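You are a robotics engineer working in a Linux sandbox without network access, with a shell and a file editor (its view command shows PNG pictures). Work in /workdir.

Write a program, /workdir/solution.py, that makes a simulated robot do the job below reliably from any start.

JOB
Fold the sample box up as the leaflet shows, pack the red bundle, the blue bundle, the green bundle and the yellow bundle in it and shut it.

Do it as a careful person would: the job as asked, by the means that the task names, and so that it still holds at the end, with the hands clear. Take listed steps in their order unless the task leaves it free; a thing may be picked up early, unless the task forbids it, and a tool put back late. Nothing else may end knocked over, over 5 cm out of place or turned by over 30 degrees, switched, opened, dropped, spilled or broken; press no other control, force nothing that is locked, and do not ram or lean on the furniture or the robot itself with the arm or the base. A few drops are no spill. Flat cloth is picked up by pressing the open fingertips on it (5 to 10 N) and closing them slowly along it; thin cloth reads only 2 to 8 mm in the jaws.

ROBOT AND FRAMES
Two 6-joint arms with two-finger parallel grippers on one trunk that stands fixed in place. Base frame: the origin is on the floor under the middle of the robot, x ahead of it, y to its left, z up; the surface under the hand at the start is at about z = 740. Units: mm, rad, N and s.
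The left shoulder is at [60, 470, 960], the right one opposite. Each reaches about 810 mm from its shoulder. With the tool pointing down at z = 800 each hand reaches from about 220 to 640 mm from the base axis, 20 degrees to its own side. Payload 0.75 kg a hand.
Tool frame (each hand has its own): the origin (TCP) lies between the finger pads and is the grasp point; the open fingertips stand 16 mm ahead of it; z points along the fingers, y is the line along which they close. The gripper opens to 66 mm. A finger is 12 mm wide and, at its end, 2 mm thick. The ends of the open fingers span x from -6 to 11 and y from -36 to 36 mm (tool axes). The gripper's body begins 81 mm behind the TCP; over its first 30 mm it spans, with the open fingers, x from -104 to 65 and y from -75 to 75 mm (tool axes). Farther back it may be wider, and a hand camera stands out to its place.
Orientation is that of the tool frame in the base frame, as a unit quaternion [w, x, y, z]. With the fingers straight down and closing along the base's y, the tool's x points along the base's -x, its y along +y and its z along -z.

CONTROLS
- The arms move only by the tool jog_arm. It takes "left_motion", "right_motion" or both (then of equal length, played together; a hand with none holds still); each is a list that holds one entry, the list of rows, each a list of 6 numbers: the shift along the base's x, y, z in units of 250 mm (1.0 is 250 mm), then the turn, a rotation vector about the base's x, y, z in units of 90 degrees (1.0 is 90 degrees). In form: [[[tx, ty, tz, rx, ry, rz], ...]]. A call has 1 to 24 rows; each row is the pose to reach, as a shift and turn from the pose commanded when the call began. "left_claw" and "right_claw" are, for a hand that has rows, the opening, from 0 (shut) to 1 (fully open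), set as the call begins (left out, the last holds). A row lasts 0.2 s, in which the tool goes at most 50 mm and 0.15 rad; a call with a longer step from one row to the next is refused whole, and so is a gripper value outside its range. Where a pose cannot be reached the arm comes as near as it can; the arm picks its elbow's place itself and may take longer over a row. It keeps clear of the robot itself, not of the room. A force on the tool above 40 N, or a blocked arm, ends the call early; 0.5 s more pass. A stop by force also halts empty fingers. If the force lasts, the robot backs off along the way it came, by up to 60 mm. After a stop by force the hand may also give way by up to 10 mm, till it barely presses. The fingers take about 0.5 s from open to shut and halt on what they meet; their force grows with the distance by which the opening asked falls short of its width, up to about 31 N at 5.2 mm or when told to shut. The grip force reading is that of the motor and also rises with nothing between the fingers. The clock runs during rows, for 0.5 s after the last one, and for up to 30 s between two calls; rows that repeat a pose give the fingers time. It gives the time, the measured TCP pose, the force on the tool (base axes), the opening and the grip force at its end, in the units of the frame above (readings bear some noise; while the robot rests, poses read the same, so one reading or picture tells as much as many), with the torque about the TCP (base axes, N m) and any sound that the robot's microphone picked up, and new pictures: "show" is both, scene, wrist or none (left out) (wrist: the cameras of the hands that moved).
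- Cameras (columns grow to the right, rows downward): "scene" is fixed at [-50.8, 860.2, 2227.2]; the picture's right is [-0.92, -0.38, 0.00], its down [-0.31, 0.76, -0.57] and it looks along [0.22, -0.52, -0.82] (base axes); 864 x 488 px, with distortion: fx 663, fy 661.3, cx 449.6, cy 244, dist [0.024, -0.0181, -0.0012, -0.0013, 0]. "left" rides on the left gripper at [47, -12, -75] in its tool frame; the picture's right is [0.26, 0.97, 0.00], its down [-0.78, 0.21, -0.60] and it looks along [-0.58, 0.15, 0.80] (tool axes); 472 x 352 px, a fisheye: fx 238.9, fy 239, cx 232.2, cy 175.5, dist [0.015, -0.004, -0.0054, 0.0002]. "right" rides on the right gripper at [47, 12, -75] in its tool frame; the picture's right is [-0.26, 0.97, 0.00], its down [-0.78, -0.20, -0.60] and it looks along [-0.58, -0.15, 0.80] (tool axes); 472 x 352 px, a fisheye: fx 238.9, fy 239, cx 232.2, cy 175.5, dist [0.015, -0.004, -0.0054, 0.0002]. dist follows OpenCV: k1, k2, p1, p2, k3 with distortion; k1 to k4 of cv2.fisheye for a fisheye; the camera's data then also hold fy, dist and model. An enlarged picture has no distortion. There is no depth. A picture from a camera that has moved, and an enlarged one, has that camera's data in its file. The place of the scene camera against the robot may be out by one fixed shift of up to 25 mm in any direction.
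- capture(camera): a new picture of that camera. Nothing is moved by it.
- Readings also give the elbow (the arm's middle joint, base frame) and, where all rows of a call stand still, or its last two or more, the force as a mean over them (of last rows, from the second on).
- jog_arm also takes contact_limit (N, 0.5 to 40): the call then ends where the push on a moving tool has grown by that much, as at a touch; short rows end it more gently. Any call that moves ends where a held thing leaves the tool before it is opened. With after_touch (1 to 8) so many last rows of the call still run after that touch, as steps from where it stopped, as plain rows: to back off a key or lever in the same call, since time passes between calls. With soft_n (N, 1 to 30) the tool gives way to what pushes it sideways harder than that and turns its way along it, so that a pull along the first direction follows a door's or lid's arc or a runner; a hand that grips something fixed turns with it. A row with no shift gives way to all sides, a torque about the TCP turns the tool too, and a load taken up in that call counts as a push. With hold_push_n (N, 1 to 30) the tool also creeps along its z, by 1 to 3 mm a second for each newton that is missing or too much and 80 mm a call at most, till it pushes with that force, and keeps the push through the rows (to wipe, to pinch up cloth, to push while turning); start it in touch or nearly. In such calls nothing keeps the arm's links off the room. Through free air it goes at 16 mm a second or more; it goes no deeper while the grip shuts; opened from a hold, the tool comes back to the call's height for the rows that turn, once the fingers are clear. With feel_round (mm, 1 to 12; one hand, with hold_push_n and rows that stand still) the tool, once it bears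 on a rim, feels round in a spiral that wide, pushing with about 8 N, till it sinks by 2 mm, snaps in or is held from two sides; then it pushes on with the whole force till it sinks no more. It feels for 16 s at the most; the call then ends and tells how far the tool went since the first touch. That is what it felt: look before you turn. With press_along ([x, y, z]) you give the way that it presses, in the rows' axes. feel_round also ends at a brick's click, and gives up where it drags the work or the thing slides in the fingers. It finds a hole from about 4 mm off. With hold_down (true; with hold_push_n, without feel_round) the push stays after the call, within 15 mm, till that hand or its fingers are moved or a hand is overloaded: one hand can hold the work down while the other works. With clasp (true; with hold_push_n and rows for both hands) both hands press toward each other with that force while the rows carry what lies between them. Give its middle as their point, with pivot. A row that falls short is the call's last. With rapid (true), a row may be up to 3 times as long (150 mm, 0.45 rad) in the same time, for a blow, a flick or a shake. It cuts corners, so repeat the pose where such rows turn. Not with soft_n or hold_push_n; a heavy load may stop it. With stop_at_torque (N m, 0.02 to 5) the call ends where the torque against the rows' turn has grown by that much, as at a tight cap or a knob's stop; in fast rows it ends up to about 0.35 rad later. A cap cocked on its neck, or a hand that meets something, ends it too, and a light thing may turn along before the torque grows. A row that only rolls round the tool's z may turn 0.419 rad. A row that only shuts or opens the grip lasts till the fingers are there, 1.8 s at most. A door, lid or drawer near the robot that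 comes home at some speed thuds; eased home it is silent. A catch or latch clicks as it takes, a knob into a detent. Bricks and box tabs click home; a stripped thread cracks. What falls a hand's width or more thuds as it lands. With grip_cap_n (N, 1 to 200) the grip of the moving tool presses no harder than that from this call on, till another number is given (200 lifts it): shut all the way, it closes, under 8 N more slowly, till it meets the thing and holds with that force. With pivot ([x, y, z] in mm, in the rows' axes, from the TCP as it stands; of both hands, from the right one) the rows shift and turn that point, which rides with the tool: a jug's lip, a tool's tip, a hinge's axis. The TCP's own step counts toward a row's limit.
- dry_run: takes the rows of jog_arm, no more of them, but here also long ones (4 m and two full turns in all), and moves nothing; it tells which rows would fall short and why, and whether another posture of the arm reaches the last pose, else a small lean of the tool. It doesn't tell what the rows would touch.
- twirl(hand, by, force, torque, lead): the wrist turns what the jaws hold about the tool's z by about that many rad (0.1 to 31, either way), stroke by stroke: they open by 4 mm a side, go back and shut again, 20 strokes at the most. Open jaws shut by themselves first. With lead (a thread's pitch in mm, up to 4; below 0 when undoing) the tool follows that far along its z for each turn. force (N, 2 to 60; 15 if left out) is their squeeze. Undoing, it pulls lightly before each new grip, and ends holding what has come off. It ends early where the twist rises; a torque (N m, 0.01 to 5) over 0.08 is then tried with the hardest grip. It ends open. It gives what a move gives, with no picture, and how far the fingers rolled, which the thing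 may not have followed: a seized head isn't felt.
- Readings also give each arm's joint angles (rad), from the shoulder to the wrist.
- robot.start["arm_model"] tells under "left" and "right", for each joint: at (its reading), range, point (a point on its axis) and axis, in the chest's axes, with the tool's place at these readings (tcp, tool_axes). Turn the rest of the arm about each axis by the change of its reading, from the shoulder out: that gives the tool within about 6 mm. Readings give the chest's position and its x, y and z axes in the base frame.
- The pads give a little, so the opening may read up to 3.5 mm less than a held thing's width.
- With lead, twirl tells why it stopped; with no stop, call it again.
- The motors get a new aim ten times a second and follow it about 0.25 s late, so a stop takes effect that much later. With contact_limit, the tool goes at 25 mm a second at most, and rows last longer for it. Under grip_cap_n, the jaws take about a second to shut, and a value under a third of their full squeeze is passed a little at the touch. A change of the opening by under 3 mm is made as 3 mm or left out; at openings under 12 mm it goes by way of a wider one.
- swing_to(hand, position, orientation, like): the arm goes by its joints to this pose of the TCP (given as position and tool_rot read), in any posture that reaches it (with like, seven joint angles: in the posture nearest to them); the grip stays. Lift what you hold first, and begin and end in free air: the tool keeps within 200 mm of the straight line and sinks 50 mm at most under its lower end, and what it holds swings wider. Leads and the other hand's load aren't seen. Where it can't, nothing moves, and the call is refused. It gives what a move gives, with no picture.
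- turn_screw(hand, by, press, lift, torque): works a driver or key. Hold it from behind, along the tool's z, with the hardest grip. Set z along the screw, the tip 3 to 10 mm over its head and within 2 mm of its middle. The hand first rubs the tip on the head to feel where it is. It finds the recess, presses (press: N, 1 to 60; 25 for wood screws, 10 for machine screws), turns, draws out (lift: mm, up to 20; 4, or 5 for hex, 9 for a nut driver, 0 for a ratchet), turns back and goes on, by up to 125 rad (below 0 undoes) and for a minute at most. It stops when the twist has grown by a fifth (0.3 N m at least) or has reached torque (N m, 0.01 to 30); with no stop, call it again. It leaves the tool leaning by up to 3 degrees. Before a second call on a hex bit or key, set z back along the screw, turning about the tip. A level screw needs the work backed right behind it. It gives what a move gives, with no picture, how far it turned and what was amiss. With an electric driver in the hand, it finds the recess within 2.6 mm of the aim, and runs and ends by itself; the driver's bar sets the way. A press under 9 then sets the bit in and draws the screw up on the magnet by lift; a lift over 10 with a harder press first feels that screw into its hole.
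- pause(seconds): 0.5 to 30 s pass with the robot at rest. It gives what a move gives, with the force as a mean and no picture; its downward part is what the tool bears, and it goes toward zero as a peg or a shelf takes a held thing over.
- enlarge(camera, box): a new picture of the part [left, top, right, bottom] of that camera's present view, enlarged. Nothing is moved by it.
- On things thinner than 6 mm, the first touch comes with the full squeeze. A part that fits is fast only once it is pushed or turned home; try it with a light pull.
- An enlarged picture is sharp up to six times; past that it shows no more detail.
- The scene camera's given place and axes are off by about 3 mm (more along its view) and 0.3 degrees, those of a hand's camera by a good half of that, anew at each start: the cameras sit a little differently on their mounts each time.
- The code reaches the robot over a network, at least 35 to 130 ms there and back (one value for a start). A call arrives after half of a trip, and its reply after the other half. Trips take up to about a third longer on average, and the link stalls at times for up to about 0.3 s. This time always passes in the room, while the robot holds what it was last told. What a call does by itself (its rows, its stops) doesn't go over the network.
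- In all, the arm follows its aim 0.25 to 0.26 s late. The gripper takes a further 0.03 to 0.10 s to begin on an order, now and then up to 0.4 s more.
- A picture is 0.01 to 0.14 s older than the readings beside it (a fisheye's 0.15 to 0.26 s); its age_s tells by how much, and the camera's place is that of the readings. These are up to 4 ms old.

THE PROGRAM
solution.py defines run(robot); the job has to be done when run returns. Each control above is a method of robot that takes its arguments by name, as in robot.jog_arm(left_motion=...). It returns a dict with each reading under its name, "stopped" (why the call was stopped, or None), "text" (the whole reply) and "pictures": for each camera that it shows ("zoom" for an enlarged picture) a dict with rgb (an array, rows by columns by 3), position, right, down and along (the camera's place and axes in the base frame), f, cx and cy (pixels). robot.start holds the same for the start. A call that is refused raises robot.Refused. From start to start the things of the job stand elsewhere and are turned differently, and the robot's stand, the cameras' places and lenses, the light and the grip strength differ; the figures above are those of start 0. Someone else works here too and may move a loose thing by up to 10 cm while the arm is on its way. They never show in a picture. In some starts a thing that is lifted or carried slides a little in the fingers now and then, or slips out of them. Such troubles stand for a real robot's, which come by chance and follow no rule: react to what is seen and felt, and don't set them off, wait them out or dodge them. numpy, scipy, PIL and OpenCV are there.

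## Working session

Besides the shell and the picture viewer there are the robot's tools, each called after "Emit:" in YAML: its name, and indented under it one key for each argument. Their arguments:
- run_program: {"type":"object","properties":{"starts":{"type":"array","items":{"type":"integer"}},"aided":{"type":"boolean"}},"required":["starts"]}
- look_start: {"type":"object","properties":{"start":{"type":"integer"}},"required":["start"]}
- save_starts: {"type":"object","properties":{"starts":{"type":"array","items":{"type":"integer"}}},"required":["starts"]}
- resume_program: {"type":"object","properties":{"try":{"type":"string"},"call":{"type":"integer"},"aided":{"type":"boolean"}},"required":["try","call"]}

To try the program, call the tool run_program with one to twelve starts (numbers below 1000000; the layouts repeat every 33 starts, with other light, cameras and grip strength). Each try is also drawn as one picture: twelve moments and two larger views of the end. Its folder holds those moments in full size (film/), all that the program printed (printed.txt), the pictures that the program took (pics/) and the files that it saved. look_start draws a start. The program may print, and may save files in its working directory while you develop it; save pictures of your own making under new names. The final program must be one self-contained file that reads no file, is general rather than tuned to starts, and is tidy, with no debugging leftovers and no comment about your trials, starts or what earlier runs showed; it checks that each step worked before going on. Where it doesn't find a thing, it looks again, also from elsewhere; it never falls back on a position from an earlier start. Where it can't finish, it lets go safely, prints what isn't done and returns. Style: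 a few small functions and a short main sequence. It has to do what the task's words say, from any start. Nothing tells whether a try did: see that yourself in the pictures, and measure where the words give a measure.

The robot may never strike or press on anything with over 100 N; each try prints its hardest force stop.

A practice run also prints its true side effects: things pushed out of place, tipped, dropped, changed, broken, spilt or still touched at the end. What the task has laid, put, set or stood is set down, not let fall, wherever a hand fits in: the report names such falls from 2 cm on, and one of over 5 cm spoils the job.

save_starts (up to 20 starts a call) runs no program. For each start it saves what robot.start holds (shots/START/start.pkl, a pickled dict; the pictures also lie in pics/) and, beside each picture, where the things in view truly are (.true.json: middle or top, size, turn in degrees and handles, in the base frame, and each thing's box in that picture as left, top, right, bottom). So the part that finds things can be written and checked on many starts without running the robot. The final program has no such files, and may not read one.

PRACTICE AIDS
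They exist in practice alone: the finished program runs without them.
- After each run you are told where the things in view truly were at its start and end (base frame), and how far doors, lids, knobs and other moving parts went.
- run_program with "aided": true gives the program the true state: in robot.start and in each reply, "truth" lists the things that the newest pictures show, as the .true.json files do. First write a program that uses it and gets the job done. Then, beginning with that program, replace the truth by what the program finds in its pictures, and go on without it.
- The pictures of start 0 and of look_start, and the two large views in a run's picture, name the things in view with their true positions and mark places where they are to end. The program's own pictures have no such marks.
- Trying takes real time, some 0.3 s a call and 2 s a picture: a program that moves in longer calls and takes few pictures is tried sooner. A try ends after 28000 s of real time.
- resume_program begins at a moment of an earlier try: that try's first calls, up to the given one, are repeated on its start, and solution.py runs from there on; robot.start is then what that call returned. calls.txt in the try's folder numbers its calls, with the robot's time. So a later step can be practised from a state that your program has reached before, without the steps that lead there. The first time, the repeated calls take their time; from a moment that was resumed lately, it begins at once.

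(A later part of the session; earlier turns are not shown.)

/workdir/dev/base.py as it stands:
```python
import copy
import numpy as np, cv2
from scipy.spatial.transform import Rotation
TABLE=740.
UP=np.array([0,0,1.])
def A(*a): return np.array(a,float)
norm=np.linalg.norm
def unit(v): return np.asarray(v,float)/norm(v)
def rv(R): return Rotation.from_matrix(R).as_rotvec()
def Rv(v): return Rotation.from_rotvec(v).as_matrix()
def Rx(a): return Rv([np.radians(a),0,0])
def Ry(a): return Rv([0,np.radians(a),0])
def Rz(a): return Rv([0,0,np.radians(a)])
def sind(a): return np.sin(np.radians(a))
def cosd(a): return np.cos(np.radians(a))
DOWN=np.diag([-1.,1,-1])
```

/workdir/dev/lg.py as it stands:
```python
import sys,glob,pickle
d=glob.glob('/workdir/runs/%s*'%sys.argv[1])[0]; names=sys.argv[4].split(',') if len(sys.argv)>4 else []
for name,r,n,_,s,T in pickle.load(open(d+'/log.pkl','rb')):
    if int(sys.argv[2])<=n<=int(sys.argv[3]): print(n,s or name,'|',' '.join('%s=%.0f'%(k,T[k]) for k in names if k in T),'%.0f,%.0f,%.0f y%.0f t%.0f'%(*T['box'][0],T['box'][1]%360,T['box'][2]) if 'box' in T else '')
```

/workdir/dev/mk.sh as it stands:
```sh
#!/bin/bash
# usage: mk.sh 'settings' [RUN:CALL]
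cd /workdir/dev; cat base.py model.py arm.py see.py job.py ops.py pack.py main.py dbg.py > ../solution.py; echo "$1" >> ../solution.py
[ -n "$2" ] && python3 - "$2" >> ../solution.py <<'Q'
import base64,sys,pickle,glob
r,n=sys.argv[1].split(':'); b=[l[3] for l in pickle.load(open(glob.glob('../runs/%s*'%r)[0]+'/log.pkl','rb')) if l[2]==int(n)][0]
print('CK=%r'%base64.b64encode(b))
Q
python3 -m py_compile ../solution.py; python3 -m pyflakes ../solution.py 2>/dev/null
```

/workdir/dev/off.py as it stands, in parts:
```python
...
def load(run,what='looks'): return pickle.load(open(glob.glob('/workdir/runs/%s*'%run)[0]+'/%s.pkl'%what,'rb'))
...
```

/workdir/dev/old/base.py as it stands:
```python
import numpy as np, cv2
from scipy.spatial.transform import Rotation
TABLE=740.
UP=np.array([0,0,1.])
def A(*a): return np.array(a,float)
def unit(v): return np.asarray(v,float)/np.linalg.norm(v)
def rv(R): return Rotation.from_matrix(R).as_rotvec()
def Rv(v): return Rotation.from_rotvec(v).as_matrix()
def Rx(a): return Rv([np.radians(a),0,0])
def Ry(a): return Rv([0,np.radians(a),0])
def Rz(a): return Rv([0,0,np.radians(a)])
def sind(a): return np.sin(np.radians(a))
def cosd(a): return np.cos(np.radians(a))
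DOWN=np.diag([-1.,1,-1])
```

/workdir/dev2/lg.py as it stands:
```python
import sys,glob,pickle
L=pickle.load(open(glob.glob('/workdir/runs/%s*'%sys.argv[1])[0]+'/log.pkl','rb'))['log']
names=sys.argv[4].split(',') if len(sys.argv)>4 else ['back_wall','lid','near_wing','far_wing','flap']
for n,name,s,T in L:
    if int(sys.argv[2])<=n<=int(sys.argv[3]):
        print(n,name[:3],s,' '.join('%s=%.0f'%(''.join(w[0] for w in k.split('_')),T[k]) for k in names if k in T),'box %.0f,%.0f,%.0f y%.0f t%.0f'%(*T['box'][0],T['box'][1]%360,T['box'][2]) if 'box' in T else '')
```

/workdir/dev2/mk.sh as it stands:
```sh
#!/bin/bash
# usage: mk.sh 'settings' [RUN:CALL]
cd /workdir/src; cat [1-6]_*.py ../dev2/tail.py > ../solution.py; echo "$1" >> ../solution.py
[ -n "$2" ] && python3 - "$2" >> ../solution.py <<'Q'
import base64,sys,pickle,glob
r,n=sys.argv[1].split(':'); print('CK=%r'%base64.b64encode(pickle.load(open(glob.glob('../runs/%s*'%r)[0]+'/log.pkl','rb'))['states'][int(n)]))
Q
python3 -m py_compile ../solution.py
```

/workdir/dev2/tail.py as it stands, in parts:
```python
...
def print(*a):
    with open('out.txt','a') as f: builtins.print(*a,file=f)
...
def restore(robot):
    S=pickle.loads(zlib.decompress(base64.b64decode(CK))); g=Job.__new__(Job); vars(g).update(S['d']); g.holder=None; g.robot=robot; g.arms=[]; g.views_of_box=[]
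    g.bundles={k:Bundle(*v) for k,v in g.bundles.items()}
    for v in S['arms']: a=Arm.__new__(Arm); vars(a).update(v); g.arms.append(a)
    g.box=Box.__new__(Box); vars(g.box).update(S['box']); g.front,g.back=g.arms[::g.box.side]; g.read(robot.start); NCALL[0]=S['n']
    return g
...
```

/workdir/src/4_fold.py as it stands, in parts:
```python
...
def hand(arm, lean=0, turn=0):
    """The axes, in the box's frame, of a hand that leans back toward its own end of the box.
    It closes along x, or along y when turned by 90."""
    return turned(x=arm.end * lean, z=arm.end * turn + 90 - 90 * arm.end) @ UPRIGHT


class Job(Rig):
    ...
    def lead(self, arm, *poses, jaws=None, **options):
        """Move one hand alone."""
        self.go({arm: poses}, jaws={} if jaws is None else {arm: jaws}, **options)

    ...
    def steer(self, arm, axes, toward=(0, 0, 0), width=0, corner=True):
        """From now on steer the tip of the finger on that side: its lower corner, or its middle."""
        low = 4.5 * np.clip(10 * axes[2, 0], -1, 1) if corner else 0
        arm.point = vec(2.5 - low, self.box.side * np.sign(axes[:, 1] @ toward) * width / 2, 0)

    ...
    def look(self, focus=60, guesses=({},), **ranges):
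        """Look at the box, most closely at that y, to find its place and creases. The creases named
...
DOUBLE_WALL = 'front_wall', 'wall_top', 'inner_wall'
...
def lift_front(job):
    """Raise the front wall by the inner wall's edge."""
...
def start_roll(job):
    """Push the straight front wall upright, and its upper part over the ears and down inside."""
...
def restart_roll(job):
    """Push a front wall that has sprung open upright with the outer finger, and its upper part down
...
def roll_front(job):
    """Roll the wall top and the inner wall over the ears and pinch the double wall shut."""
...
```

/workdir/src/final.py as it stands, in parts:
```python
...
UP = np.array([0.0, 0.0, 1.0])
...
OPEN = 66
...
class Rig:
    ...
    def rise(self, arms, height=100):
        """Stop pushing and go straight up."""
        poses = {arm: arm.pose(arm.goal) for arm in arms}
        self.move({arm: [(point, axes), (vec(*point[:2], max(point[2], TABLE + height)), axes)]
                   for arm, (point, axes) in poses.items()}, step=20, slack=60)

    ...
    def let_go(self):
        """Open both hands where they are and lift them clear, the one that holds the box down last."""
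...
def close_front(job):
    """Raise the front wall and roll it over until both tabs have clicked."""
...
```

```bash
cd /workdir; sed -n '/STEP roll/,$p' runs/085_start1066/out.txt; python3 dev2/lg.py 085 238 275 front_wall,wall_top,inner_wall,far_front_ear,near_front_ear
```

```text
STEP roll the front wall over 238
   look 251 398,49,180.3 d(-5.0,4.2,-0.7) front_wall=48/48 inner_wall=21/18
   look 271 398,51,180.8 d(-5.4,4.3,-0.2) front_wall=88/90 wall_top=55/80 inner_wall=35/99
   SOUND 274 ['heard: click, click']
   look 289 396,52,180.7 d(-5.9,4.7,-0.3) near_back_ear=93/93 far_back_ear=86/89
238 jog l 49,-146,148 e -0,-1,-2 F -10,6,-2 w66  r -49,147,150 e 0,2,-0 F 12,10,-1 w66   fw=0 wt=-0 iw=17 ffe=84 nfe=86 box 403,43,742 y181 t0
239 jog l -24,-192,99 e 1,-0,-1 F 10,-8,1 w56  r 44,23,99 e -1,1,-1 F -1,-1,4 w30   fw=0 wt=-0 iw=17 ffe=84 nfe=86 box 403,43,742 y181 t0
240 jog r 45,23,14 e 0,1,-1 F 5,7,5 w30   fw=0 wt=-0 iw=17 ffe=84 nfe=86 box 403,43,742 y181 t0
241 jog r 44,22,2 e -1,-0,-1 F 3,6,23 w30   fw=0 wt=-0 iw=17 ffe=84 nfe=86 box 403,44,741 y181 t0
242 jog l -24,-199,3 e 1,1,-1 F -1,3,6 w56   fw=0 wt=-0 iw=17 ffe=84 nfe=86 box 403,44,741 y181 t0
243 jog l -23,-190,4 e 2,2,0 F 10,-11,4 w57   fw=-0 wt=0 iw=17 ffe=84 nfe=86 box 403,44,741 y181 t0
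244 jog l -25,-95,85 e 0,-20,-0 F 8,-10,2 w56   fw=72 wt=9 iw=30 ffe=88 nfe=89 box 403,44,741 y181 t0
245 jog l -24,-74,84 e 1,2,-1 F 9,-10,3 w56   fw=89 wt=8 iw=28 ffe=90 nfe=90 box 403,44,741 y181 t0
246 pau  fw=90 wt=7 iw=27 ffe=90 nfe=90 box 403,44,741 y181 t0
247 jog l -24,-163,51 e 1,1,-2 F -9,7,-3 w56   fw=48 wt=1 iw=18 ffe=86 nfe=87 box 403,44,741 y181 t0
248 jog l -25,-164,108 e 0,0,-2 F 1,-1,-5 w56   fw=48 wt=1 iw=18 ffe=86 nfe=87 box 403,44,741 y181 t0
249 jog l -27,-136,120 e 1,-1,-2 F 2,-0,-6 w56  r 46,17,119 e 1,1,-3 F -1,-1,-7 w30   fw=48 wt=1 iw=18 ffe=86 nfe=87 box 403,45,742 y181 t0
250 jog l -50,-173,156 e 1,1,-1 F 2,1,-6 w66  r 50,114,156 e -1,-1,-1 F -3,-4,-4 w66   fw=48 wt=1 iw=18 ffe=86 nfe=87 box 403,45,742 y181 t0
251 jog l 49,-175,156 e -0,0,-1 F -10,5,-2 w66  r -51,116,157 e -2,1,-0 F 10,9,-0 w66   fw=48 wt=1 iw=18 ffe=86 nfe=87 box 403,45,742 y181 t0
252 jog l -23,-182,119 e 2,0,-1 F -2,2,4 w62  r 45,25,115 e -0,3,-5 F -9,-11,-3 w30   fw=48 wt=1 iw=18 ffe=86 nfe=87 box 403,45,742 y181 t0
253 jog r 46,26,15 e 1,4,-0 F 6,8,4 w30   fw=48 wt=1 iw=18 ffe=86 nfe=87 box 403,45,742 y181 t0
254 jog r 44,23,2 e -1,1,-1 F -1,1,21 w30   fw=48 wt=1 iw=18 ffe=86 nfe=87 box 403,45,741 y181 t0
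255 jog l -22,-170,58 e 3,-2,-1 F 5,-2,4 w62   fw=48 wt=1 iw=18 ffe=86 nfe=87 box 403,45,741 y181 t0
256 jog l -22,-86,71 e 3,-0,-2 F 9,-9,3 w61   fw=90 wt=5 iw=21 ffe=90 nfe=90 box 403,45,741 y181 t0
257 jog l -23,-72,58 e 2,2,-2 F 5,-4,9 w63   fw=90 wt=47 iw=37 ffe=90 nfe=90 box 403,45,741 y181 t0
258 jog l -23,-77,47 e 2,-5,-2 F 8,-3,15 w62   fw=84 wt=83 iw=37 ffe=89 nfe=89 box 403,45,741 y181 t0
259 jog l -23,-77,45 e 2,-4,2 F -1,7,20 w63   fw=85 wt=80 iw=50 ffe=89 nfe=89 box 403,45,741 y181 t0
260 jog l -27,-63,23 e -2,-7,-3 F 7,-6,7 w62   fw=88 wt=97 iw=49 ffe=90 nfe=90 box 403,45,741 y181 t0
261 jog l -25,-68,16 e -0,-9,-8 F 7,-5,6 w51   fw=89 wt=97 iw=60 ffe=90 nfe=90 box 403,45,741 y181 t0
262 jog l -24,-70,15 e 1,-10,-8 F 8,-7,7 w38   fw=89 wt=97 iw=62 ffe=90 nfe=90 box 403,46,741 y181 t0
263 jog l -24,-64,16 e 1,-1,-4 F 4,-5,5 w30   fw=88 wt=96 iw=54 ffe=90 nfe=90 box 403,47,741 y181 t0
264 jog l -22,-78,3 e 3,1,-3 F -6,6,9 w30   fw=89 wt=97 iw=58 ffe=90 nfe=90 box 403,47,741 y181 t0
265 jog l -22,-79,4 e 3,0,-2 F 1,-0,16 w30   fw=89 wt=97 iw=58 ffe=90 nfe=90 box 403,47,741 y181 t0
266 jog l -23,-89,4 e 2,-3,-1 F -6,6,0 w8   fw=90 wt=72 iw=109 ffe=90 nfe=90 box 403,46,741 y181 t0
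267 jog l -24,-90,6 e 1,-3,-4 F -8,8,-6 w25   fw=90 wt=78 iw=100 ffe=90 nfe=90 box 403,46,741 y181 t0
268 jog l -24,-89,108 e 1,-2,-2 F 1,-1,-5 w25   fw=90 wt=79 iw=100 ffe=90 nfe=90 box 403,46,741 y181 t0
269 jog l -28,-90,120 e -1,-3,-2 F 1,-0,-6 w25  r 45,17,119 e -0,0,-3 F -1,-0,-6 w30   fw=90 wt=80 iw=99 ffe=90 nfe=90 box 403,47,742 y181 t0
270 jog l -48,-176,154 e 3,-1,-3 F -7,5,-3 w66  r 51,114,157 e -0,-1,0 F -4,-4,-5 w66   fw=90 wt=80 iw=99 ffe=90 nfe=90 box 403,47,742 y181 t0
271 jog l 51,-174,158 e 2,1,1 F -8,5,-1 w66  r -50,117,157 e -1,2,-0 F 12,11,-1 w66   fw=90 wt=80 iw=99 nfe=90 box 403,47,742 y181 t0
272 jog l -24,-89,100 e 1,-1,0 F 10,-9,1 w34   fw=90 wt=80 iw=99 ffe=90 nfe=90 box 403,47,742 y181 t0
273 jog l -23,-88,24 e 2,-1,-2 F 0,-0,3 w34   fw=90 wt=80 iw=99 ffe=90 nfe=90 box 403,47,742 y181 t0
274 jog l -22,-89,23 e 3,-2,-3 F -0,-2,3 w9   fw=90 wt=80 iw=100 ffe=90 nfe=90 box 402,50,741 y181 t0
275 jog l -22,-90,22 e 3,-2,-2 F 6,-5,16 w9   fw=90 wt=80 iw=100 ffe=90 nfe=90 box 402,49,742 y181 t0
```

```bash
cd /workdir/dev2; cat > /tmp/exp1.py <<'E'
def EXP(job):
    job.look(focus=-30, front_wall=(0, 70), inner_wall=(5, 45))
    try: roll_front(job)
    except Failed as e: print('FAIL',e); job.let_go()
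    guesses = [dict(zip(DOUBLE_WALL, angles)) for angles in ((46, 1, 19), (50, 55, 35), (90, 72, 107))]
    job.look(focus=-30, guesses=guesses, front_wall=(20, 92))
E
sed -i 's/g.holder=None;/g.holder=None; g.jolted=True;/' tail.py
./mk.sh "$(cat /tmp/exp1.py)" 085:251
```

```text
(no output)
```

Emit:
resume_program:
  try: "084_start1066"
  call: 279
  aided: true

```text
start 1066: the program ran to its end; ended at 686 s after 36 calls; force stops 1, the hardest at 40 N; side effects: none; picture: runs/086_start1066/film.png
truly, at the start (base frame, mm): sample box middle [443.0, 116.0, 741.0], turned -179.0 degrees; bundle middle [328.0, 359.0, 752.0], turned 4.0 degrees; sample box inside top [443.0, 114.0, 743.0], turned -179.0 degrees; bundle middle [439.0, 422.0, 752.0], turned 55.0 degrees; bundle middle [312.0, -268.0, 752.0], turned -19.0 degrees; bundle middle [539.0, -316.0, 752.0], turned 130.0 degrees; sample box right lid wing middle [338.0, -117.0, 741.0], turned to 0.0 degrees (shut 90.0, open 0.0); sample box right back ear middle [325.0, -3.0, 741.0], turned to 0.0 degrees (shut 90.0, open 0.0); sample box lid middle [449.0, -111.0, 741.0], turned to 0.0 degrees (shut 90.0, open 0.0); sample box back wall middle [446.0, 0.0, 741.0], turned to -0.0 degrees (shut 90.0, open 0.0); sample box lid flap middle [452.0, -218.0, 741.0], turned to 0.0 degrees (shut 90.0, open 0.0); sample box right front ear middle [320.0, 231.0, 741.0], turned to -0.0 degrees (shut 90.0, open 0.0); sample box front wall middle [441.0, 232.0, 741.0], turned to -0.0 degrees (shut 90.0, open 0.0); sample box wall top middle [440.0, 260.0, 741.0], turned to -0.0 degrees (shut 90.0, open 0.0); sample box inner wall middle [439.0, 288.0, 741.0], turned to 0.0 degrees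 (shut 90.0, open 0.0); sample box right side middle [322.0, 113.0, 741.0], turned to 0.0 degrees (shut 90.0, open 0.0)
truly, at the end (base frame, mm): sample box middle [402.0, 62.0, 741.0], turned -177.0 degrees; bundle middle [328.0, 359.0, 752.0], turned 4.0 degrees; sample box inside top [402.0, 61.0, 743.0], turned -177.0 degrees; bundle middle [439.0, 422.0, 752.0], turned 55.0 degrees; bundle middle [277.0, -410.0, 752.0], turned 2.0 degrees; bundle middle [539.0, -399.0, 752.0], turned -179.0 degrees; sample box inner wall middle [396.0, 172.0, 802.0], turned to 81.8 degrees (shut 90.0, open 0.0); sample box wall top middle [395.0, 187.0, 783.0], turned to 1.3 degrees (shut 90.0, open 0.0); sample box left back ear middle [476.0, -21.0, 766.0], turned to 91.0 degrees (shut 90.0, open 0.0); sample box front wall middle [396.0, 169.0, 761.0], turned to 51.4 degrees (shut 90.0, open 0.0); sample box right front ear middle [330.0, 148.0, 766.0], turned to 87.1 degrees (shut 90.0, open 0.0); sample box back wall middle [409.0, -54.0, 743.0], turned to 3.5 degrees (shut 90.0, open 0.0); sample box left lid wing middle [525.0, -161.0, 755.0], turned to 18.8 degrees (shut 90.0, open 0.0); sample box lid middle [415.0, -164.0, 748.0], turned to -1.0 degrees (shut 90.0, open 0.0); sample box left front ear middle [464.0, 156.0, 766.0], turned to 87.3 degrees (shut 90.0, open 0.0); sample box right back ear middle [338.0, -28.0, 766.0], turned to 92.5 degrees (shut 90.0, open 0.0)
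truly, parts that move: sample box right lid wing turns from 90 (shut) to 0 (open) degrees: 0 at the start, 0 to 42.8 on the way, 15.9 at the end; sample box right back ear turns from 90 (shut) to 0 (open) degrees: 0 at the start, -55.5 to 162.8 on the way, 92.5 at the end; sample box lid turns from 90 (shut) to 0 (open) degrees: 0 at the start, -1 to 0 on the way, -1 at the end; sample box back wall turns from 90 (shut) to 0 (open) degrees: -0 at the start, -0 to 22 on the way, 3.5 at the end; sample box lid flap turns from 90 (shut) to 0 (open) degrees: 0 at the start, 0 to 42.4 on the way, 20.5 at the end; sample box right front ear turns from 90 (shut) to 0 (open) degrees: -0 at the start, -55.5 to 149.6 on the way, 87.1 at the end; sample box front wall turns from 90 (shut) to 0 (open) degrees: -0 at the start, -0.1 to 90.6 on the way, 51.4 at the end; sample box wall top turns from 90 (shut) to 0 (open) degrees: -0 at the start, -0.4 to 14.2 on the way, 1.3 at the end
```

```bash
cd /workdir; cat runs/086_start1066/out.txt; python3 dev2/lg.py 086 255 290 front_wall,wall_top,inner_wall,far_front_ear,near_front_ear
```

```text
   look 256 403,50,179.4 d(-5.1,3.9,-0.6) inner_wall=23/30
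   look 259 402,51,179.4 d(-6.0,4.7,-0.6) front_wall=44/43 inner_wall=29/30
FAIL stopped in row 5 (left hand): the force on the tool passed its limit at 40 N (the readings are from after the stop); the commanded pose is now the measured one
   look 287 397,68,182.9 d(-5.2,6.1,-0.1) front_wall=51/51 wall_top=51/1 inner_wall=32/82
255 swi  fw=43 wt=1 iw=30 ffe=86 nfe=85 box 408,46,742 y180 t0
256 swi  fw=43 wt=1 iw=30 ffe=86 nfe=85 box 408,46,742 y180 t0
257 jog l 55,-84,159 e -1,-0,-1 F -11,7,-0 w66  r -48,206,156 e -0,1,-3 F -11,-8,-1 w66   fw=43 wt=1 iw=30 ffe=86 nfe=85 box 408,46,742 y180 t0
258 jog l -48,-176,158 e 0,-1,-1 F 12,-6,-1 w66  r 47,113,159 e -1,-2,-0 F 5,8,0 w66   fw=43 wt=1 iw=30 ffe=86 nfe=85 box 408,46,742 y180 t0
259 jog l 52,-174,158 e 1,1,-1 F -10,4,-0 w66  r -52,115,158 e -1,1,-1 F 12,12,-1 w66   fw=43 wt=1 iw=30 ffe=86 nfe=85 box 408,46,742 y180 t0
260 jog l -24,-183,118 e 1,1,-2 F -4,1,4 w62  r 45,24,116 e 0,2,-4 F -9,-12,-3 w30   fw=43 wt=1 iw=30 ffe=86 nfe=85 box 408,46,742 y180 t0
261 jog r 47,24,15 e 2,2,-0 F 5,8,3 w30   fw=43 wt=1 iw=30 ffe=86 nfe=85 box 408,46,742 y180 t0
262 jog r 46,22,2 e 1,0,-1 F 3,7,24 w30   fw=43 wt=1 iw=30 ffe=86 nfe=85 box 408,46,741 y180 t0
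263 jog l -23,-170,56 e 2,-2,-2 F 4,-2,3 w62   fw=43 wt=1 iw=30 ffe=86 nfe=85 box 408,46,741 y180 t0
264 jog l -23,-83,71 e 2,2,-2 F 7,-8,3 w62   fw=89 wt=4 iw=34 ffe=90 nfe=90 box 408,46,741 y180 t0
265 jog l -24,-72,56 e 1,1,-4 F 5,-5,9 w63   fw=90 wt=14 iw=82 ffe=90 nfe=90 box 408,46,741 y180 t0
266 jog l -23,-78,41 e 2,-6,-8 F 8,-2,9 w63   fw=90 wt=12 iw=137 ffe=90 nfe=90 box 408,46,741 y180 t0
267 jog l -24,-77,39 e 1,-5,-4 F -6,12,13 w63   fw=90 wt=13 iw=138 ffe=90 nfe=90 box 408,46,741 y180 t0
268 jog l -27,-65,21 e -3,-9,-5 F 8,-7,5 w62   fw=90 wt=9 iw=140 ffe=90 nfe=90 box 408,46,741 y180 t0
269 jog l -26,-67,17 e -1,-8,-7 F 7,-4,8 w51   fw=90 wt=13 iw=139 ffe=90 nfe=90 box 407,47,741 y180 t0
270 jog l -25,-69,16 e 0,-9,-7 F 8,-4,7 w39   fw=91 wt=14 iw=139 ffe=90 nfe=90 box 407,49,741 y181 t0
271 jog l -23,-65,15 e 2,-2,-5 F 6,-5,4 w30   fw=90 wt=8 iw=138 ffe=90 nfe=90 box 407,49,741 y181 t0
272 jog l -23,-80,4 e 2,-1,-2 F -2,2,9 w30   fw=89 wt=6 iw=136 ffe=90 nfe=90 box 407,49,741 y181 t0
273 jog l -23,-80,4 e 2,-1,-2 F -6,4,16 w30   fw=89 wt=6 iw=136 ffe=90 nfe=90 box 407,49,741 y181 t0
274 jog l -23,-80,4 e 2,6,-1 F -12,14,-2 w29   fw=89 wt=6 iw=136 ffe=90 nfe=90 box 407,50,741 y181 t0
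275 jog l -22,-81,4 e 3,7,-1 F -12,16,-5 w29   fw=89 wt=6 iw=136 ffe=90 nfe=90 box 406,50,741 y181 t0
276 jog l -22,-81,4 e 3,9,-1 F -13,15,-5 w29   fw=89 wt=6 iw=137 ffe=90 nfe=90 box 406,50,741 y181 t0
277 jog l -21,-82,4 e 4,10,-1 F -13,16,-5 w29   fw=89 wt=6 iw=137 ffe=90 nfe=90 box 405,51,741 y181 t0
278 jog l -19,-84,5 e 6,3,-5 F 5,-2,-11 w29   fw=89 wt=6 iw=137 ffe=90 nfe=90 box 404,53,742 y182 t0
279 jog l -11,-90,10 e 0,0,0 F -5,5,-1 w30   fw=89 wt=5 iw=137 ffe=90 nfe=90 box 400,58,745 y184 t2
280 jog l -12,-90,10 e -1,-0,-0 F -3,3,-1 w41  r 51,14,6 e -1,-1,1 F -3,-3,1 w42   fw=78 wt=4 iw=117 ffe=89 nfe=89 box 400,55,742 y184 t0
281 jog l -9,-94,86 e 2,-3,-14 F -2,2,-16 w41   fw=59 wt=3 iw=115 ffe=88 nfe=88 box 401,68,780 y183 t22
282 jog r 54,14,95 e 2,-1,-5 F 0,-1,-6 w42   fw=59 wt=3 iw=116 ffe=88 nfe=88 box 401,63,795 y183 t21
283 jog l -13,-91,119 e 0,-1,-3 F 0,-0,-7 w41  r 55,8,117 e 2,-1,-5 F 1,0,-7 w42   fw=58 wt=3 iw=115 ffe=88 nfe=88 box 401,64,813 y183 t22
284 jog l -46,-176,155 e 2,-0,-2 F -8,6,-2 w66  r 49,115,155 e 1,-0,-2 F 0,1,-7 w66   fw=51 wt=1 iw=82 ffe=87 box 402,62,741 y183 t0
285 jog l 50,-174,157 e -1,0,0 F -10,6,-1 w66  r -51,116,155 e 1,1,-2 F 12,12,-2 w66   fw=51 wt=1 iw=82 ffe=87 nfe=87 box 402,62,741 y183 t0
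286 swi  fw=51 wt=1 iw=82 ffe=87 nfe=87 box 402,62,741 y183 t0
287 swi  fw=51 wt=1 iw=82 ffe=87 nfe=87 box 402,62,741 y183 t0
```

```bash
cd /workdir/dev2; cat > /tmp/exp2.py <<'E'
def roll_front(job):
    arm, axes = job.front, hand(job.front, 0, 90)
    if job.box.angles['wall_top'] < 30:
        start_roll(job)
    else:
        restart_roll(job)
    job.steer(arm, axes)
    job.lead(arm, ((-25, -79, 15), axes), step=4)
    job.lead(arm, ((-25, -83, 6), axes, -10 * UP), jaws=0, grip_cap_n=8, step=2, hold=3)
    for y in (-86, -88, -90, -92):
        job.lead(arm, ((-25, y, 5), axes, -3 * UP), jaws=0, grip_cap_n=200, step=8, hold=12)
        if arm.width < 11:
            break
    job.lead(arm, ((-25, -87, 10), axes), jaws=25 if arm.width < 11 else OPEN, hold=3)
    job.rise([arm], 110)
    job.box.angles.update(front_wall=90, wall_top=72, inner_wall=107)
def EXP(job):
    job.look(focus=-30, front_wall=(0, 70), inner_wall=(5, 45))
    close_front(job)
E
./mk.sh "$(cat /tmp/exp2.py)" 085:251
```

```text
(no output)
```

Emit:
resume_program:
  try: "084_start1066"
  call: 279
  aided: true

```text
start 1066: the program ran to its end; ended at 815 s after 87 calls; force stops 0; side effects: none; picture: runs/087_start1066/film.png
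truly, at the start (base frame, mm): sample box middle [443.0, 116.0, 741.0], turned -179.0 degrees; bundle middle [328.0, 359.0, 752.0], turned 4.0 degrees; sample box inside top [443.0, 114.0, 743.0], turned -179.0 degrees; bundle middle [439.0, 422.0, 752.0], turned 55.0 degrees; bundle middle [312.0, -268.0, 752.0], turned -19.0 degrees; bundle middle [539.0, -316.0, 752.0], turned 130.0 degrees; sample box right lid wing middle [338.0, -117.0, 741.0], turned to 0.0 degrees (shut 90.0, open 0.0); sample box right back ear middle [325.0, -3.0, 741.0], turned to 0.0 degrees (shut 90.0, open 0.0); sample box lid middle [449.0, -111.0, 741.0], turned to 0.0 degrees (shut 90.0, open 0.0); sample box back wall middle [446.0, 0.0, 741.0], turned to -0.0 degrees (shut 90.0, open 0.0); sample box lid flap middle [452.0, -218.0, 741.0], turned to 0.0 degrees (shut 90.0, open 0.0); sample box right front ear middle [320.0, 231.0, 741.0], turned to -0.0 degrees (shut 90.0, open 0.0); sample box front wall middle [441.0, 232.0, 741.0], turned to -0.0 degrees (shut 90.0, open 0.0); sample box wall top middle [440.0, 260.0, 741.0], turned to -0.0 degrees (shut 90.0, open 0.0); sample box inner wall middle [439.0, 288.0, 741.0], turned to 0.0 degrees (shut 90.0, open 0.0); sample box right side middle [322.0, 113.0, 741.0], turned to 0.0 degrees (shut 90.0, open 0.0)
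truly, at the end (base frame, mm): sample box middle [414.0, 29.0, 742.0], turned 178.0 degrees; bundle middle [328.0, 359.0, 752.0], turned 4.0 degrees; sample box inside top [414.0, 27.0, 743.0], turned 178.0 degrees; bundle middle [439.0, 422.0, 752.0], turned 55.0 degrees; bundle middle [277.0, -410.0, 752.0], turned 2.0 degrees; bundle middle [539.0, -399.0, 752.0], turned -179.0 degrees; sample box inner wall middle [418.0, 137.0, 802.0], turned to 83.4 degrees (shut 90.0, open 0.0); sample box left back ear middle [479.0, -62.0, 766.0], turned to 91.3 degrees (shut 90.0, open 0.0); sample box wall top middle [419.0, 152.0, 783.0], turned to 0.9 degrees (shut 90.0, open 0.0); sample box right front ear middle [350.0, 121.0, 766.0], turned to 87.0 degrees (shut 90.0, open 0.0); sample box back wall middle [409.0, -88.0, 742.0], turned to -0.0 degrees (shut 90.0, open 0.0); sample box front wall middle [418.0, 135.0, 761.0], turned to 52.1 degrees (shut 90.0, open 0.0); sample box left side middle [510.0, 25.0, 766.0], turned to 89.7 degrees (shut 90.0, open 0.0); sample box right back ear middle [341.0, -55.0, 766.0], turned to 92.9 degrees (shut 90.0, open 0.0); sample box left lid wing middle [514.0, -206.0, 748.0], turned to 18.8 degrees (shut 90.0, open 0.0); sample box lid middle [405.0, -199.0, 741.0], turned to 0.0 degrees (shut 90.0, open 0.0)
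truly, parts that move: sample box right lid wing turns from 90 (shut) to 0 (open) degrees: 0 at the start, 0 to 15.9 on the way, 15.9 at the end; sample box right back ear turns from 90 (shut) to 0 (open) degrees: 0 at the start, 0 to 93.2 on the way, 92.9 at the end; sample box lid turns from 90 (shut) to 0 (open) degrees: 0 at the start, 0 to 0 on the way, 0 at the end; sample box back wall turns from 90 (shut) to 0 (open) degrees: -0 at the start, -0.1 to 0.4 on the way, -0 at the end; sample box lid flap turns from 90 (shut) to 0 (open) degrees: 0 at the start, 0 to 0 on the way, 0 at the end; sample box right front ear turns from 90 (shut) to 0 (open) degrees: -0 at the start, -0 to 90.1 on the way, 87 at the end; sample box front wall turns from 90 (shut) to 0 (open) degrees: -0 at the start, -0 to 90.5 on the way, 52.1 at the end; sample box wall top turns from 90 (shut) to 0 (open) degrees: -0 at the start, -0 to 14.6 on the way, 0.9 at the end
FAILED could not fold the front wall
```

```bash
cd /workdir; cat runs/087_start1066/out.txt; python3 dev2/lg.py 087 264 330 front_wall,wall_top,inner_wall
```

```text
   look 256 403,50,179.4 d(-5.1,3.8,-0.6) inner_wall=23/30
   look 259 402,50,179.5 d(-5.7,4.3,-0.5) front_wall=44/43 inner_wall=29/30
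   look 282 401,55,180.6 d(-4.8,5.2,-0.4) front_wall=52/52 wall_top=52/1 inner_wall=33/84
Trouble in trying to fold the front wall: stopped in row 4 (left hand): the held thing left the tool; the commanded pose is now the measured one
   look 300 402,49,179.7 d(-5.5,4.6,-0.3) front_wall=51/52 wall_top=52/1 inner_wall=33/84
Trouble in trying to fold the front wall: stopped in row 3 (left hand): the held thing left the tool; the commanded pose is now the measured one
   look 318 404,42,178.6 d(-5.7,4.6,-0.4) front_wall=50/52 wall_top=50/0 inner_wall=31/78
Trouble in trying to fold the front wall: stopped in row 5 (left hand): the held thing left the tool; the commanded pose is now the measured one
   look 335 408,33,177.5 d(-5.8,4.5,-0.5) front_wall=51/52 wall_top=52/1 inner_wall=33/83
FAILED could not fold the front wall
264 jog l -23,-83,71 e 2,3,-2 F 7,-8,4 w62   fw=89 wt=4 iw=35 box 408,46,741 y180 t0
265 jog l -23,-73,56 e 2,1,-5 F 4,-5,10 w63   fw=90 wt=14 iw=83 box 408,46,741 y180 t0
266 jog l -24,-78,42 e 1,-6,-7 F 7,-3,10 w63   fw=90 wt=12 iw=136 box 408,46,741 y180 t0
267 jog l -24,-78,39 e 1,-6,-5 F -5,11,13 w63   fw=90 wt=14 iw=137 box 408,46,741 y180 t0
268 jog l -27,-65,21 e -2,-9,-5 F 9,-6,5 w62   fw=90 wt=9 iw=139 box 408,46,741 y180 t0
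269 jog l -26,-67,18 e -1,-8,-6 F 5,-1,8 w51   fw=90 wt=13 iw=139 box 407,47,741 y180 t0
270 jog l -25,-69,17 e 0,-8,-6 F 8,-5,7 w39   fw=90 wt=15 iw=138 box 407,48,741 y180 t0
271 jog l -23,-65,15 e 2,-2,-5 F 7,-6,4 w30   fw=90 wt=8 iw=138 box 407,49,741 y181 t0
272 jog l -23,-80,14 e 2,-1,-1 F 1,-1,6 w31   fw=90 wt=8 iw=138 box 407,49,741 y181 t0
273 jog l -22,-81,4 e 3,2,-2 F 3,0,16 w26   fw=90 wt=12 iw=139 box 407,49,741 y181 t0
274 jog l -22,-82,3 e 3,4,-2 F -9,12,-3 w25   fw=90 wt=11 iw=140 box 407,49,741 y181 t0
275 jog l -22,-82,4 e 3,6,-1 F -9,13,-3 w25   fw=90 wt=11 iw=140 box 407,49,741 y181 t0
276 jog l -22,-82,4 e 3,8,-1 F -12,15,-5 w25   fw=90 wt=11 iw=140 box 406,49,741 y181 t0
277 jog l -22,-82,4 e 3,10,-1 F -13,16,-4 w25   fw=90 wt=11 iw=140 box 406,50,741 y181 t0
278 jog l -24,-91,7 e 1,-4,-3 F 1,-3,-5 w66   fw=56 wt=1 iw=84 box 406,50,741 y181 t0
279 jog l -26,-88,107 e -1,-1,-3 F -0,-1,-6 w66   fw=52 wt=1 iw=84 box 406,50,741 y181 t0
280 jog l -27,-89,119 e 0,-2,-3 F 0,-1,-6 w66  r 48,15,121 e 3,-1,-1 F 0,0,-6 w30   fw=52 wt=1 iw=84 box 406,50,742 y181 t0
281 jog l -47,-175,155 e 2,-0,-2 F -10,6,-2 w66  r 48,116,156 e -1,0,-1 F -1,-1,-6 w66   fw=52 wt=1 iw=84 box 406,50,742 y181 t0
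282 jog l 52,-173,158 e 1,2,0 F -10,5,-2 w66  r -52,114,159 e -1,-1,2 F 11,11,-2 w66   fw=52 wt=1 iw=84 box 406,50,742 y181 t0
283 jog l -23,-146,118 e 2,-0,-2 F -2,0,4 w66  r 44,23,119 e -1,1,-1 F -7,-9,-2 w30   fw=52 wt=1 iw=84 box 406,50,742 y181 t0
284 jog r 44,23,14 e -1,1,-1 F 5,8,5 w30   fw=52 wt=1 iw=84 box 406,50,742 y181 t0
285 jog r 44,22,1 e -1,0,-2 F 4,6,23 w30   fw=52 wt=1 iw=84 box 406,50,741 y181 t0
286 jog l -24,-122,26 e 1,-1,-0 F 6,-5,5 w66   fw=52 wt=1 iw=84 box 406,50,741 y181 t0
287 jog l -22,-91,41 e 3,3,1 F 9,-10,5 w66   fw=90 wt=1 iw=84 box 406,50,741 y181 t0
288 jog l -21,-90,39 e 4,4,-1 F -1,-1,5 w52   fw=90 wt=1 iw=84 box 407,49,741 y180 t0
289 jog l -21,-90,38 e 4,5,-1 F -3,-0,3 w38   fw=90 wt=1 iw=84 box 407,49,741 y180 t0
290 jog l -21,-88,38 e 4,6,-1 F 8,-10,4 w39   fw=90 wt=4 iw=115 box 407,49,741 y180 t0
291 jog l -19,-92,20 e 6,2,-8 F 1,0,4 w35   fw=88 wt=6 iw=134 box 407,49,741 y180 t0
292 jog l -18,-89,16 e 0,0,0 F 1,-1,-1 w32   fw=89 wt=7 iw=136 box 407,50,741 y180 t0
293 jog l -19,-90,16 e -1,-1,0 F 0,-2,0 w44  r 43,22,3 e -0,-1,0 F -1,-2,0 w42   fw=72 wt=1 iw=84 box 408,44,742 y180 t0
294 jog l -19,-91,97 e -1,-2,-3 F 1,-1,-7 w44   fw=52 wt=1 iw=84 box 408,44,742 y180 t0
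295 jog r 43,23,96 e -0,0,-4 F -0,0,-6 w42   fw=52 wt=1 iw=84 box 408,44,742 y180 t0
296 jog l -20,-77,119 e -0,-3,-3 F 0,-1,-5 w44  r 44,18,119 e 0,1,-3 F -0,-0,-6 w42   fw=52 wt=1 iw=84 box 408,44,742 y180 t0
297 jog l -50,-176,154 e 1,-2,-3 F -8,6,-2 w66  r 51,114,155 e -1,-0,-2 F -1,-1,-5 w66   fw=52 wt=1 iw=84 box 408,44,742 y180 t0
298 jog l 48,-177,157 e -1,-1,-0 F -9,5,-1 w66  r -48,115,156 e 0,-0,-1 F 12,11,-2 w66   fw=52 wt=1 iw=84 box 408,44,742 y180 t0
299 swi  fw=52 wt=1 iw=84 box 408,44,742 y180 t0
300 swi  fw=52 wt=1 iw=84 box 408,44,742 y180 t0
301 jog l -23,-145,118 e 2,1,-2 F -2,2,3 w66  r 45,23,117 e 0,1,-3 F -9,-11,-4 w30   fw=52 wt=1 iw=84 box 408,44,742 y180 t0
302 jog r 45,23,15 e 0,1,0 F 2,5,5 w30   fw=52 wt=1 iw=84 box 408,44,742 y180 t0
303 jog r 45,22,1 e -0,0,-2 F 0,4,23 w30   fw=52 wt=1 iw=84 box 408,44,741 y180 t0
304 jog l -24,-122,25 e 1,-1,-1 F 8,-4,5 w66   fw=52 wt=1 iw=84 box 408,44,741 y180 t0
305 jog l -21,-91,40 e 4,3,0 F 13,-13,8 w66   fw=90 wt=1 iw=84 box 408,44,741 y180 t0
306 jog l -22,-90,40 e 3,4,1 F -2,-2,4 w52   fw=90 wt=1 iw=84 box 409,43,741 y179 t0
307 jog l -22,-91,38 e 3,3,-1 F -1,-1,4 w38   fw=90 wt=1 iw=84 box 409,43,741 y179 t0
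308 jog l -22,-90,38 e 3,4,-1 F 9,-10,3 w39   fw=89 wt=4 iw=116 box 409,43,741 y179 t0
309 jog l -20,-91,21 e 5,3,-7 F -3,2,5 w32   fw=89 wt=6 iw=136 box 409,43,741 y179 t0
310 jog l -19,-90,14 e 0,0,0 F -6,4,0 w29   fw=90 wt=7 iw=140 box 409,43,741 y179 t0
311 jog l -19,-91,14 e 0,-1,0 F -2,1,1 w41  r 42,22,3 e -1,-1,1 F -1,-2,1 w42   fw=72 wt=0 iw=84 box 410,38,742 y179 t0
312 jog l -18,-92,98 e 1,-3,-2 F -1,-1,-5 w41   fw=52 wt=0 iw=78 box 410,37,742 y179 t0
313 jog r 45,24,96 e 2,1,-4 F -0,1,-6 w42   fw=52 wt=0 iw=78 box 410,37,742 y179 t0
314 jog l -21,-78,119 e 0,-3,-3 F -0,-2,-6 w41  r 45,18,117 e 1,-0,-5 F -0,1,-6 w42   fw=52 wt=0 iw=78 box 410,37,742 y179 t0
315 jog l -49,-176,157 e 0,-1,-0 F -11,7,-1 w66  r 50,115,156 e 0,-0,-1 F 0,1,-5 w66   fw=52 wt=0 iw=78 box 410,37,742 y179 t0
316 jog l 50,-176,158 e -1,-1,1 F -10,5,-0 w66  r -52,114,156 e -1,-1,-1 F 13,11,-2 w66   fw=52 wt=0 iw=78 box 410,37,742 y179 t0
317 swi  fw=52 wt=0 iw=78 box 410,37,742 y179 t0
318 swi  fw=52 wt=0 iw=78 box 410,37,742 y179 t0
319 jog l -24,-146,118 e 1,-0,-2 F -2,2,4 w66  r 46,24,116 e 1,2,-4 F -9,-11,-4 w30   fw=52 wt=0 iw=78 box 410,37,742 y179 t0
320 jog r 46,23,14 e 1,1,-1 F 5,7,5 w30   fw=52 wt=0 iw=78 box 410,37,742 y179 t0
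321 jog r 46,22,1 e 1,-0,-2 F 3,6,21 w30   fw=52 wt=0 iw=78 box 410,37,741 y179 t0
322 jog l -25,-123,24 e 0,-1,-2 F 8,-4,6 w66   fw=52 wt=0 iw=78 box 410,37,741 y179 t0
323 jog l -22,-92,40 e 3,2,0 F 11,-12,5 w66   fw=90 wt=0 iw=78 box 410,37,741 y179 t0
324 jog l -23,-91,39 e 2,3,-1 F -0,-1,4 w52   fw=90 wt=0 iw=78 box 411,36,741 y178 t0
325 jog l -22,-91,39 e 3,3,-0 F -2,-0,3 w38   fw=89 wt=0 iw=78 box 411,36,741 y178 t0
326 jog l -22,-90,38 e 3,5,-2 F 10,-11,4 w38   fw=90 wt=4 iw=116 box 411,36,741 y178 t0
327 jog l -19,-91,19 e 0,0,0 F 1,-1,0 w31   fw=89 wt=3 iw=138 box 411,36,741 y178 t0
328 jog l -20,-91,19 e -1,0,-0 F -5,3,0 w44  r 45,21,3 e 0,-1,0 F -0,-2,1 w42   fw=73 wt=1 iw=84 box 414,30,742 y178 t0
329 jog l -20,-92,98 e -1,-1,-2 F 0,-2,-6 w44   fw=52 wt=1 iw=83 box 414,29,742 y178 t0
330 jog r 46,22,96 e 1,-1,-4 F -0,0,-6 w42   fw=52 wt=1 iw=83 box 414,29,742 y178 t0
```

```bash
cd /workdir; python3 - <<'E'
import glob,pickle,os
for f in sorted(glob.glob('runs/*/log.pkl')):
    try: L=pickle.load(open(f,'rb'))['log']
    except Exception as e: continue
    if not L or len(L[0])!=4: continue
    S=[(n,T.get('front_wall'),T.get('wall_top'),T.get('inner_wall')) for n,_,s,T in L if isinstance(T,dict) and all(k in T for k in('front_wall','wall_top','inner_wall'))]
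    i=next((k for k,x in enumerate(S) if x[1]>25),None)
    if not i: continue
    j=next((k for k in range(i,len(S)) if S[k][1]>80),None)
    if j is None: continue
    m=next((k for k in range(j,len(S)) if S[k][1]<60),None)
    if m is None: continue
    r=next((k for k in range(m,len(S)) if S[k][1]>80),None)
    pre=max(x[3] for x in S[:i]); before=S[max(0,i-3)][3]
    print(f.split('/')[1][:14],'crimpmax %.0f before %.0f lift %s after %.0f/%.0f'%(pre,before,' '.join('%.0f,%.0f,%.0f'%x[1:] for x in S[i:m]),S[m+1][1],S[m+1][3]), '| roll', ' '.join('%.0f,%.0f'%x[2:] for x in S[r:r+4]) if r else '')
E
```

```text
072_start1023 crimpmax 38 before 18 lift 74,9,32 88,9,30 90,8,29 after 48/19 | roll 6,23 52,37 87,38 98,50
072_start1051 crimpmax 36 before 17 lift 74,10,31 89,9,30 90,8,29 after 48/18 | roll 6,23 47,38 86,38 97,53
077_start1024 crimpmax 39 before 19 lift 73,9,31 90,7,28 90,7,28 after 49/19 | roll 6,24 53,38 90,37 98,46
077_start1025 crimpmax 37 before 18 lift 76,8,27 90,8,27 90,8,27 after 49/18 | roll 6,23 47,37 83,37 81,46
077_start1026 crimpmax 37 before 18 lift 76,8,28 90,8,28 90,7,27 after 49/18 | roll 6,24 53,37 91,36 98,53
077_start1027 crimpmax 36 before 17 lift 74,9,29 90,7,26 90,7,26 after 49/18 | roll 7,23 58,35 91,37 98,50
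077_start1028 crimpmax 35 before 16 lift 72,11,33 86,9,30 88,8,29 after 47/18 | roll 7,23 50,36 89,36 98,47
077_start1029 crimpmax 38 before 18 lift 76,8,29 90,8,29 90,8,28 after 49/19 | roll 6,24 52,37 90,39 98,49
077_start1030 crimpmax 39 before 19 lift 75,8,29 89,8,29 90,7,28 after 48/19 | roll 5,22 48,38 84,38 82,49
077_start1084 crimpmax 36 before 17 lift 72,10,34 90,8,28 90,8,29 after 49/18 | roll 6,23 47,38 84,39 97,53
078_start1026 crimpmax 37 before 18 lift 74,8,29 90,8,28 90,8,28 after 49/18 | roll 6,23 51,36 89,36 98,54
078_start1027 crimpmax 38 before 18 lift 73,10,32 88,8,30 89,8,29 after 48/19 | roll 5,23 48,38 84,40 98,55
078_start1051 crimpmax 36 before 16 lift 73,10,32 88,9,30 90,8,29 after 48/18 | roll 7,23 48,36 85,36 83,50
078_start1084 crimpmax 36 before 16 lift 72,10,33 87,8,29 89,8,28 after 48/18 | roll 6,22 44,37 85,37 89,56
081_start1033 crimpmax 37 before 17 lift 73,9,29 88,8,28 90,8,27 after 48/18 | roll 5,21 49,36 87,37 97,50
081_start1035 crimpmax 38 before 18 lift 72,9,31 86,9,30 87,8,30 after 47/19 | roll 4,22 34,44 75,44 74,45
081_start1045 crimpmax 37 before 17 lift 74,8,29 90,7,27 90,7,26 after 49/18 | roll 5,22 50,36 86,37 98,49
085_start1066 crimpmax 37 before 17 lift 72,9,30 89,8,28 90,7,27 after 48/18 | roll 5,21 47,37 83,37 80,50
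```

```bash
cd /workdir/dev2; cat > /tmp/exp3.py <<'E'
def EXP(job):
    job.look(focus=-30, inner_wall=(5, 45))
    lift_front(job)
    job.look(focus=-30, front_wall=(0, 70), inner_wall=(5, 45))
E
./mk.sh "$(cat /tmp/exp3.py)" 085:238; ls ../runs/084_start1066/pics/*left.png | xargs -n1 basename | cut -c1-3 | tr '\n' ' '; echo; grep -n 'STEP\|look' ../runs/085_start1066/out.txt | cut -c1-130
```

```text
000 003 005 006 008 009 011 013 016 017 019 020 033 036 038 041 053 056 058 060 061 070 071 090 091 099 100 118 119 136 138 155 156 173 174 182 183 206 207 231 232 251 252 271 272 290 291 310 311 324 325 351 353 362 363 379 380 398 399 408 409 425 426 
1:STEP find the blank 0
2:STEP clear room for it 9
3:   look 29 438,120,181.0 d(-5.0,4.3,0.0)
4:   look 44 438,120,181.0 d(-5.1,4.2,0.0)
5:   look 47 438,120,181.0 d(-5.0,4.2,0.0)
6:STEP start its creases 47
7:   look 55 381,54,179.3 d(-5.0,4.1,-0.7)
8:   look 71 377,55,178.8 d(-4.0,4.1,-0.2) far_side=18/17 far_wing=20/19
9:   look 79 407,51,180.3 d(-4.6,4.2,-0.7)
10:   look 95 412,51,180.5 d(-4.1,3.8,-0.5) near_side=20/19 near_wing=15/16
11:   look 103 396,50,180.0 d(-4.5,3.9,-0.0)
12:   look 119 396,49,180.0 d(-4.2,3.4,0.0) inner_wall=16/17 flap=20/20
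13:STEP fold the sides up 119
14:   look 143 395,51,180.0 d(-5.2,4.0,0.0) far_side=94/94 far_front_ear=-41/-42 far_back_ear=-41/-42
15:   look 166 397,49,180.1 d(-5.1,4.3,0.1) near_side=91/92 near_front_ear=-32/-33 near_back_ear=-32/-33
16:STEP fold the ears in 166
17:   look 184 396,51,180.7 d(-5.5,4.2,-0.3) far_front_ear=86/84
18:   look 202 397,52,180.7 d(-5.3,4.9,-0.3) near_front_ear=87/86
19:   look 220 397,48,180.2 d(-5.6,4.3,-0.8) far_back_ear=86/89
20:   look 238 398,48,180.2 d(-5.4,4.9,-0.8) near_back_ear=89/93
21:STEP roll the front wall over 238
22:   look 251 398,49,180.3 d(-5.0,4.2,-0.7) front_wall=48/48 inner_wall=21/18
23:   look 271 398,51,180.8 d(-5.4,4.3,-0.2) front_wall=88/90 wall_top=55/80 inner_wall=35/99
25:   look 289 396,52,180.7 d(-5.9,4.7,-0.3) near_back_ear=93/93 far_back_ear=86/89
```

Emit:
resume_program:
  try: "084_start1066"
  call: 266
  aided: true

```text
start 1066: the program ran to its end; ended at 625 s after 21 calls; force stops 0; side effects: none; picture: runs/088_start1066/film.png
truly, at the start (base frame, mm): sample box middle [443.0, 116.0, 741.0], turned -179.0 degrees; bundle middle [328.0, 359.0, 752.0], turned 4.0 degrees; sample box inside top [443.0, 114.0, 743.0], turned -179.0 degrees; bundle middle [439.0, 422.0, 752.0], turned 55.0 degrees; bundle middle [312.0, -268.0, 752.0], turned -19.0 degrees; bundle middle [539.0, -316.0, 752.0], turned 130.0 degrees; sample box right lid wing middle [338.0, -117.0, 741.0], turned to 0.0 degrees (shut 90.0, open 0.0); sample box right back ear middle [325.0, -3.0, 741.0], turned to 0.0 degrees (shut 90.0, open 0.0); sample box lid middle [449.0, -111.0, 741.0], turned to 0.0 degrees (shut 90.0, open 0.0); sample box back wall middle [446.0, 0.0, 741.0], turned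 to -0.0 degrees (shut 90.0, open 0.0); sample box lid flap middle [452.0, -218.0, 741.0], turned to 0.0 degrees (shut 90.0, open 0.0); sample box right front ear middle [320.0, 231.0, 741.0], turned to -0.0 degrees (shut 90.0, open 0.0); sample box front wall middle [441.0, 232.0, 741.0], turned to -0.0 degrees (shut 90.0, open 0.0); sample box wall top middle [440.0, 260.0, 741.0], turned to -0.0 degrees (shut 90.0, open 0.0); sample box inner wall middle [439.0, 288.0, 741.0], turned to 0.0 degrees (shut 90.0, open 0.0); sample box right side middle [322.0, 113.0, 741.0], turned to 0.0 degrees (shut 90.0, open 0.0)
truly, at the end (base frame, mm): sample box middle [408.0, 46.0, 742.0], turned 180.0 degrees; bundle middle [328.0, 359.0, 752.0], turned 4.0 degrees; sample box inside top [408.0, 44.0, 743.0], turned 180.0 degrees; bundle middle [439.0, 422.0, 752.0], turned 55.0 degrees; bundle middle [277.0, -410.0, 752.0], turned 2.0 degrees; bundle middle [539.0, -399.0, 752.0], turned -179.0 degrees; sample box inner wall middle [408.0, 184.0, 803.0], turned to 29.8 degrees (shut 90.0, open 0.0); sample box left back ear middle [476.0, -42.0, 766.0], turned to 91.7 degrees (shut 90.0, open 0.0); sample box wall top middle [408.0, 176.0, 777.0], turned to 1.4 degrees (shut 90.0, open 0.0); sample box right front ear middle [340.0, 137.0, 767.0], turned to 85.3 degrees (shut 90.0, open 0.0); sample box front wall middle [408.0, 155.0, 758.0], turned to 43.1 degrees (shut 90.0, open 0.0); sample box back wall middle [407.0, -71.0, 741.0], turned to -0.0 degrees (shut 90.0, open 0.0); sample box right back ear middle [338.0, -41.0, 767.0], turned to 93.2 degrees (shut 90.0, open 0.0); sample box left side middle [504.0, 45.0, 766.0], turned to 89.4 degrees (shut 90.0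, open 0.0); sample box left lid wing middle [517.0, -185.0, 748.0], turned to 18.8 degrees (shut 90.0, open 0.0); sample box left front ear middle [476.0, 136.0, 766.0], turned to 86.0 degrees (shut 90.0, open 0.0)
truly, parts that move: sample box right lid wing turns from 90 (shut) to 0 (open) degrees: 0 at the start, 0 to 42.8 on the way, 15.9 at the end; sample box right back ear turns from 90 (shut) to 0 (open) degrees: 0 at the start, -55.5 to 162.8 on the way, 93.2 at the end; sample box lid turns from 90 (shut) to 0 (open) degrees: 0 at the start, 0 to 0 on the way, -0 at the end; sample box back wall turns from 90 (shut) to 0 (open) degrees: -0 at the start, -0 to -0 on the way, -0 at the end; sample box lid flap turns from 90 (shut) to 0 (open) degrees: 0 at the start, 0 to 42.4 on the way, 20.5 at the end; sample box right front ear turns from 90 (shut) to 0 (open) degrees: -0 at the start, -55.5 to 149.6 on the way, 85.3 at the end; sample box front wall turns from 90 (shut) to 0 (open) degrees: -0 at the start, -0.1 to 81.1 on the way, 43.1 at the end; sample box wall top turns from 90 (shut) to 0 (open) degrees: -0 at the start, -0.4 to 11.1 on the way, 1.4 at the end
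```

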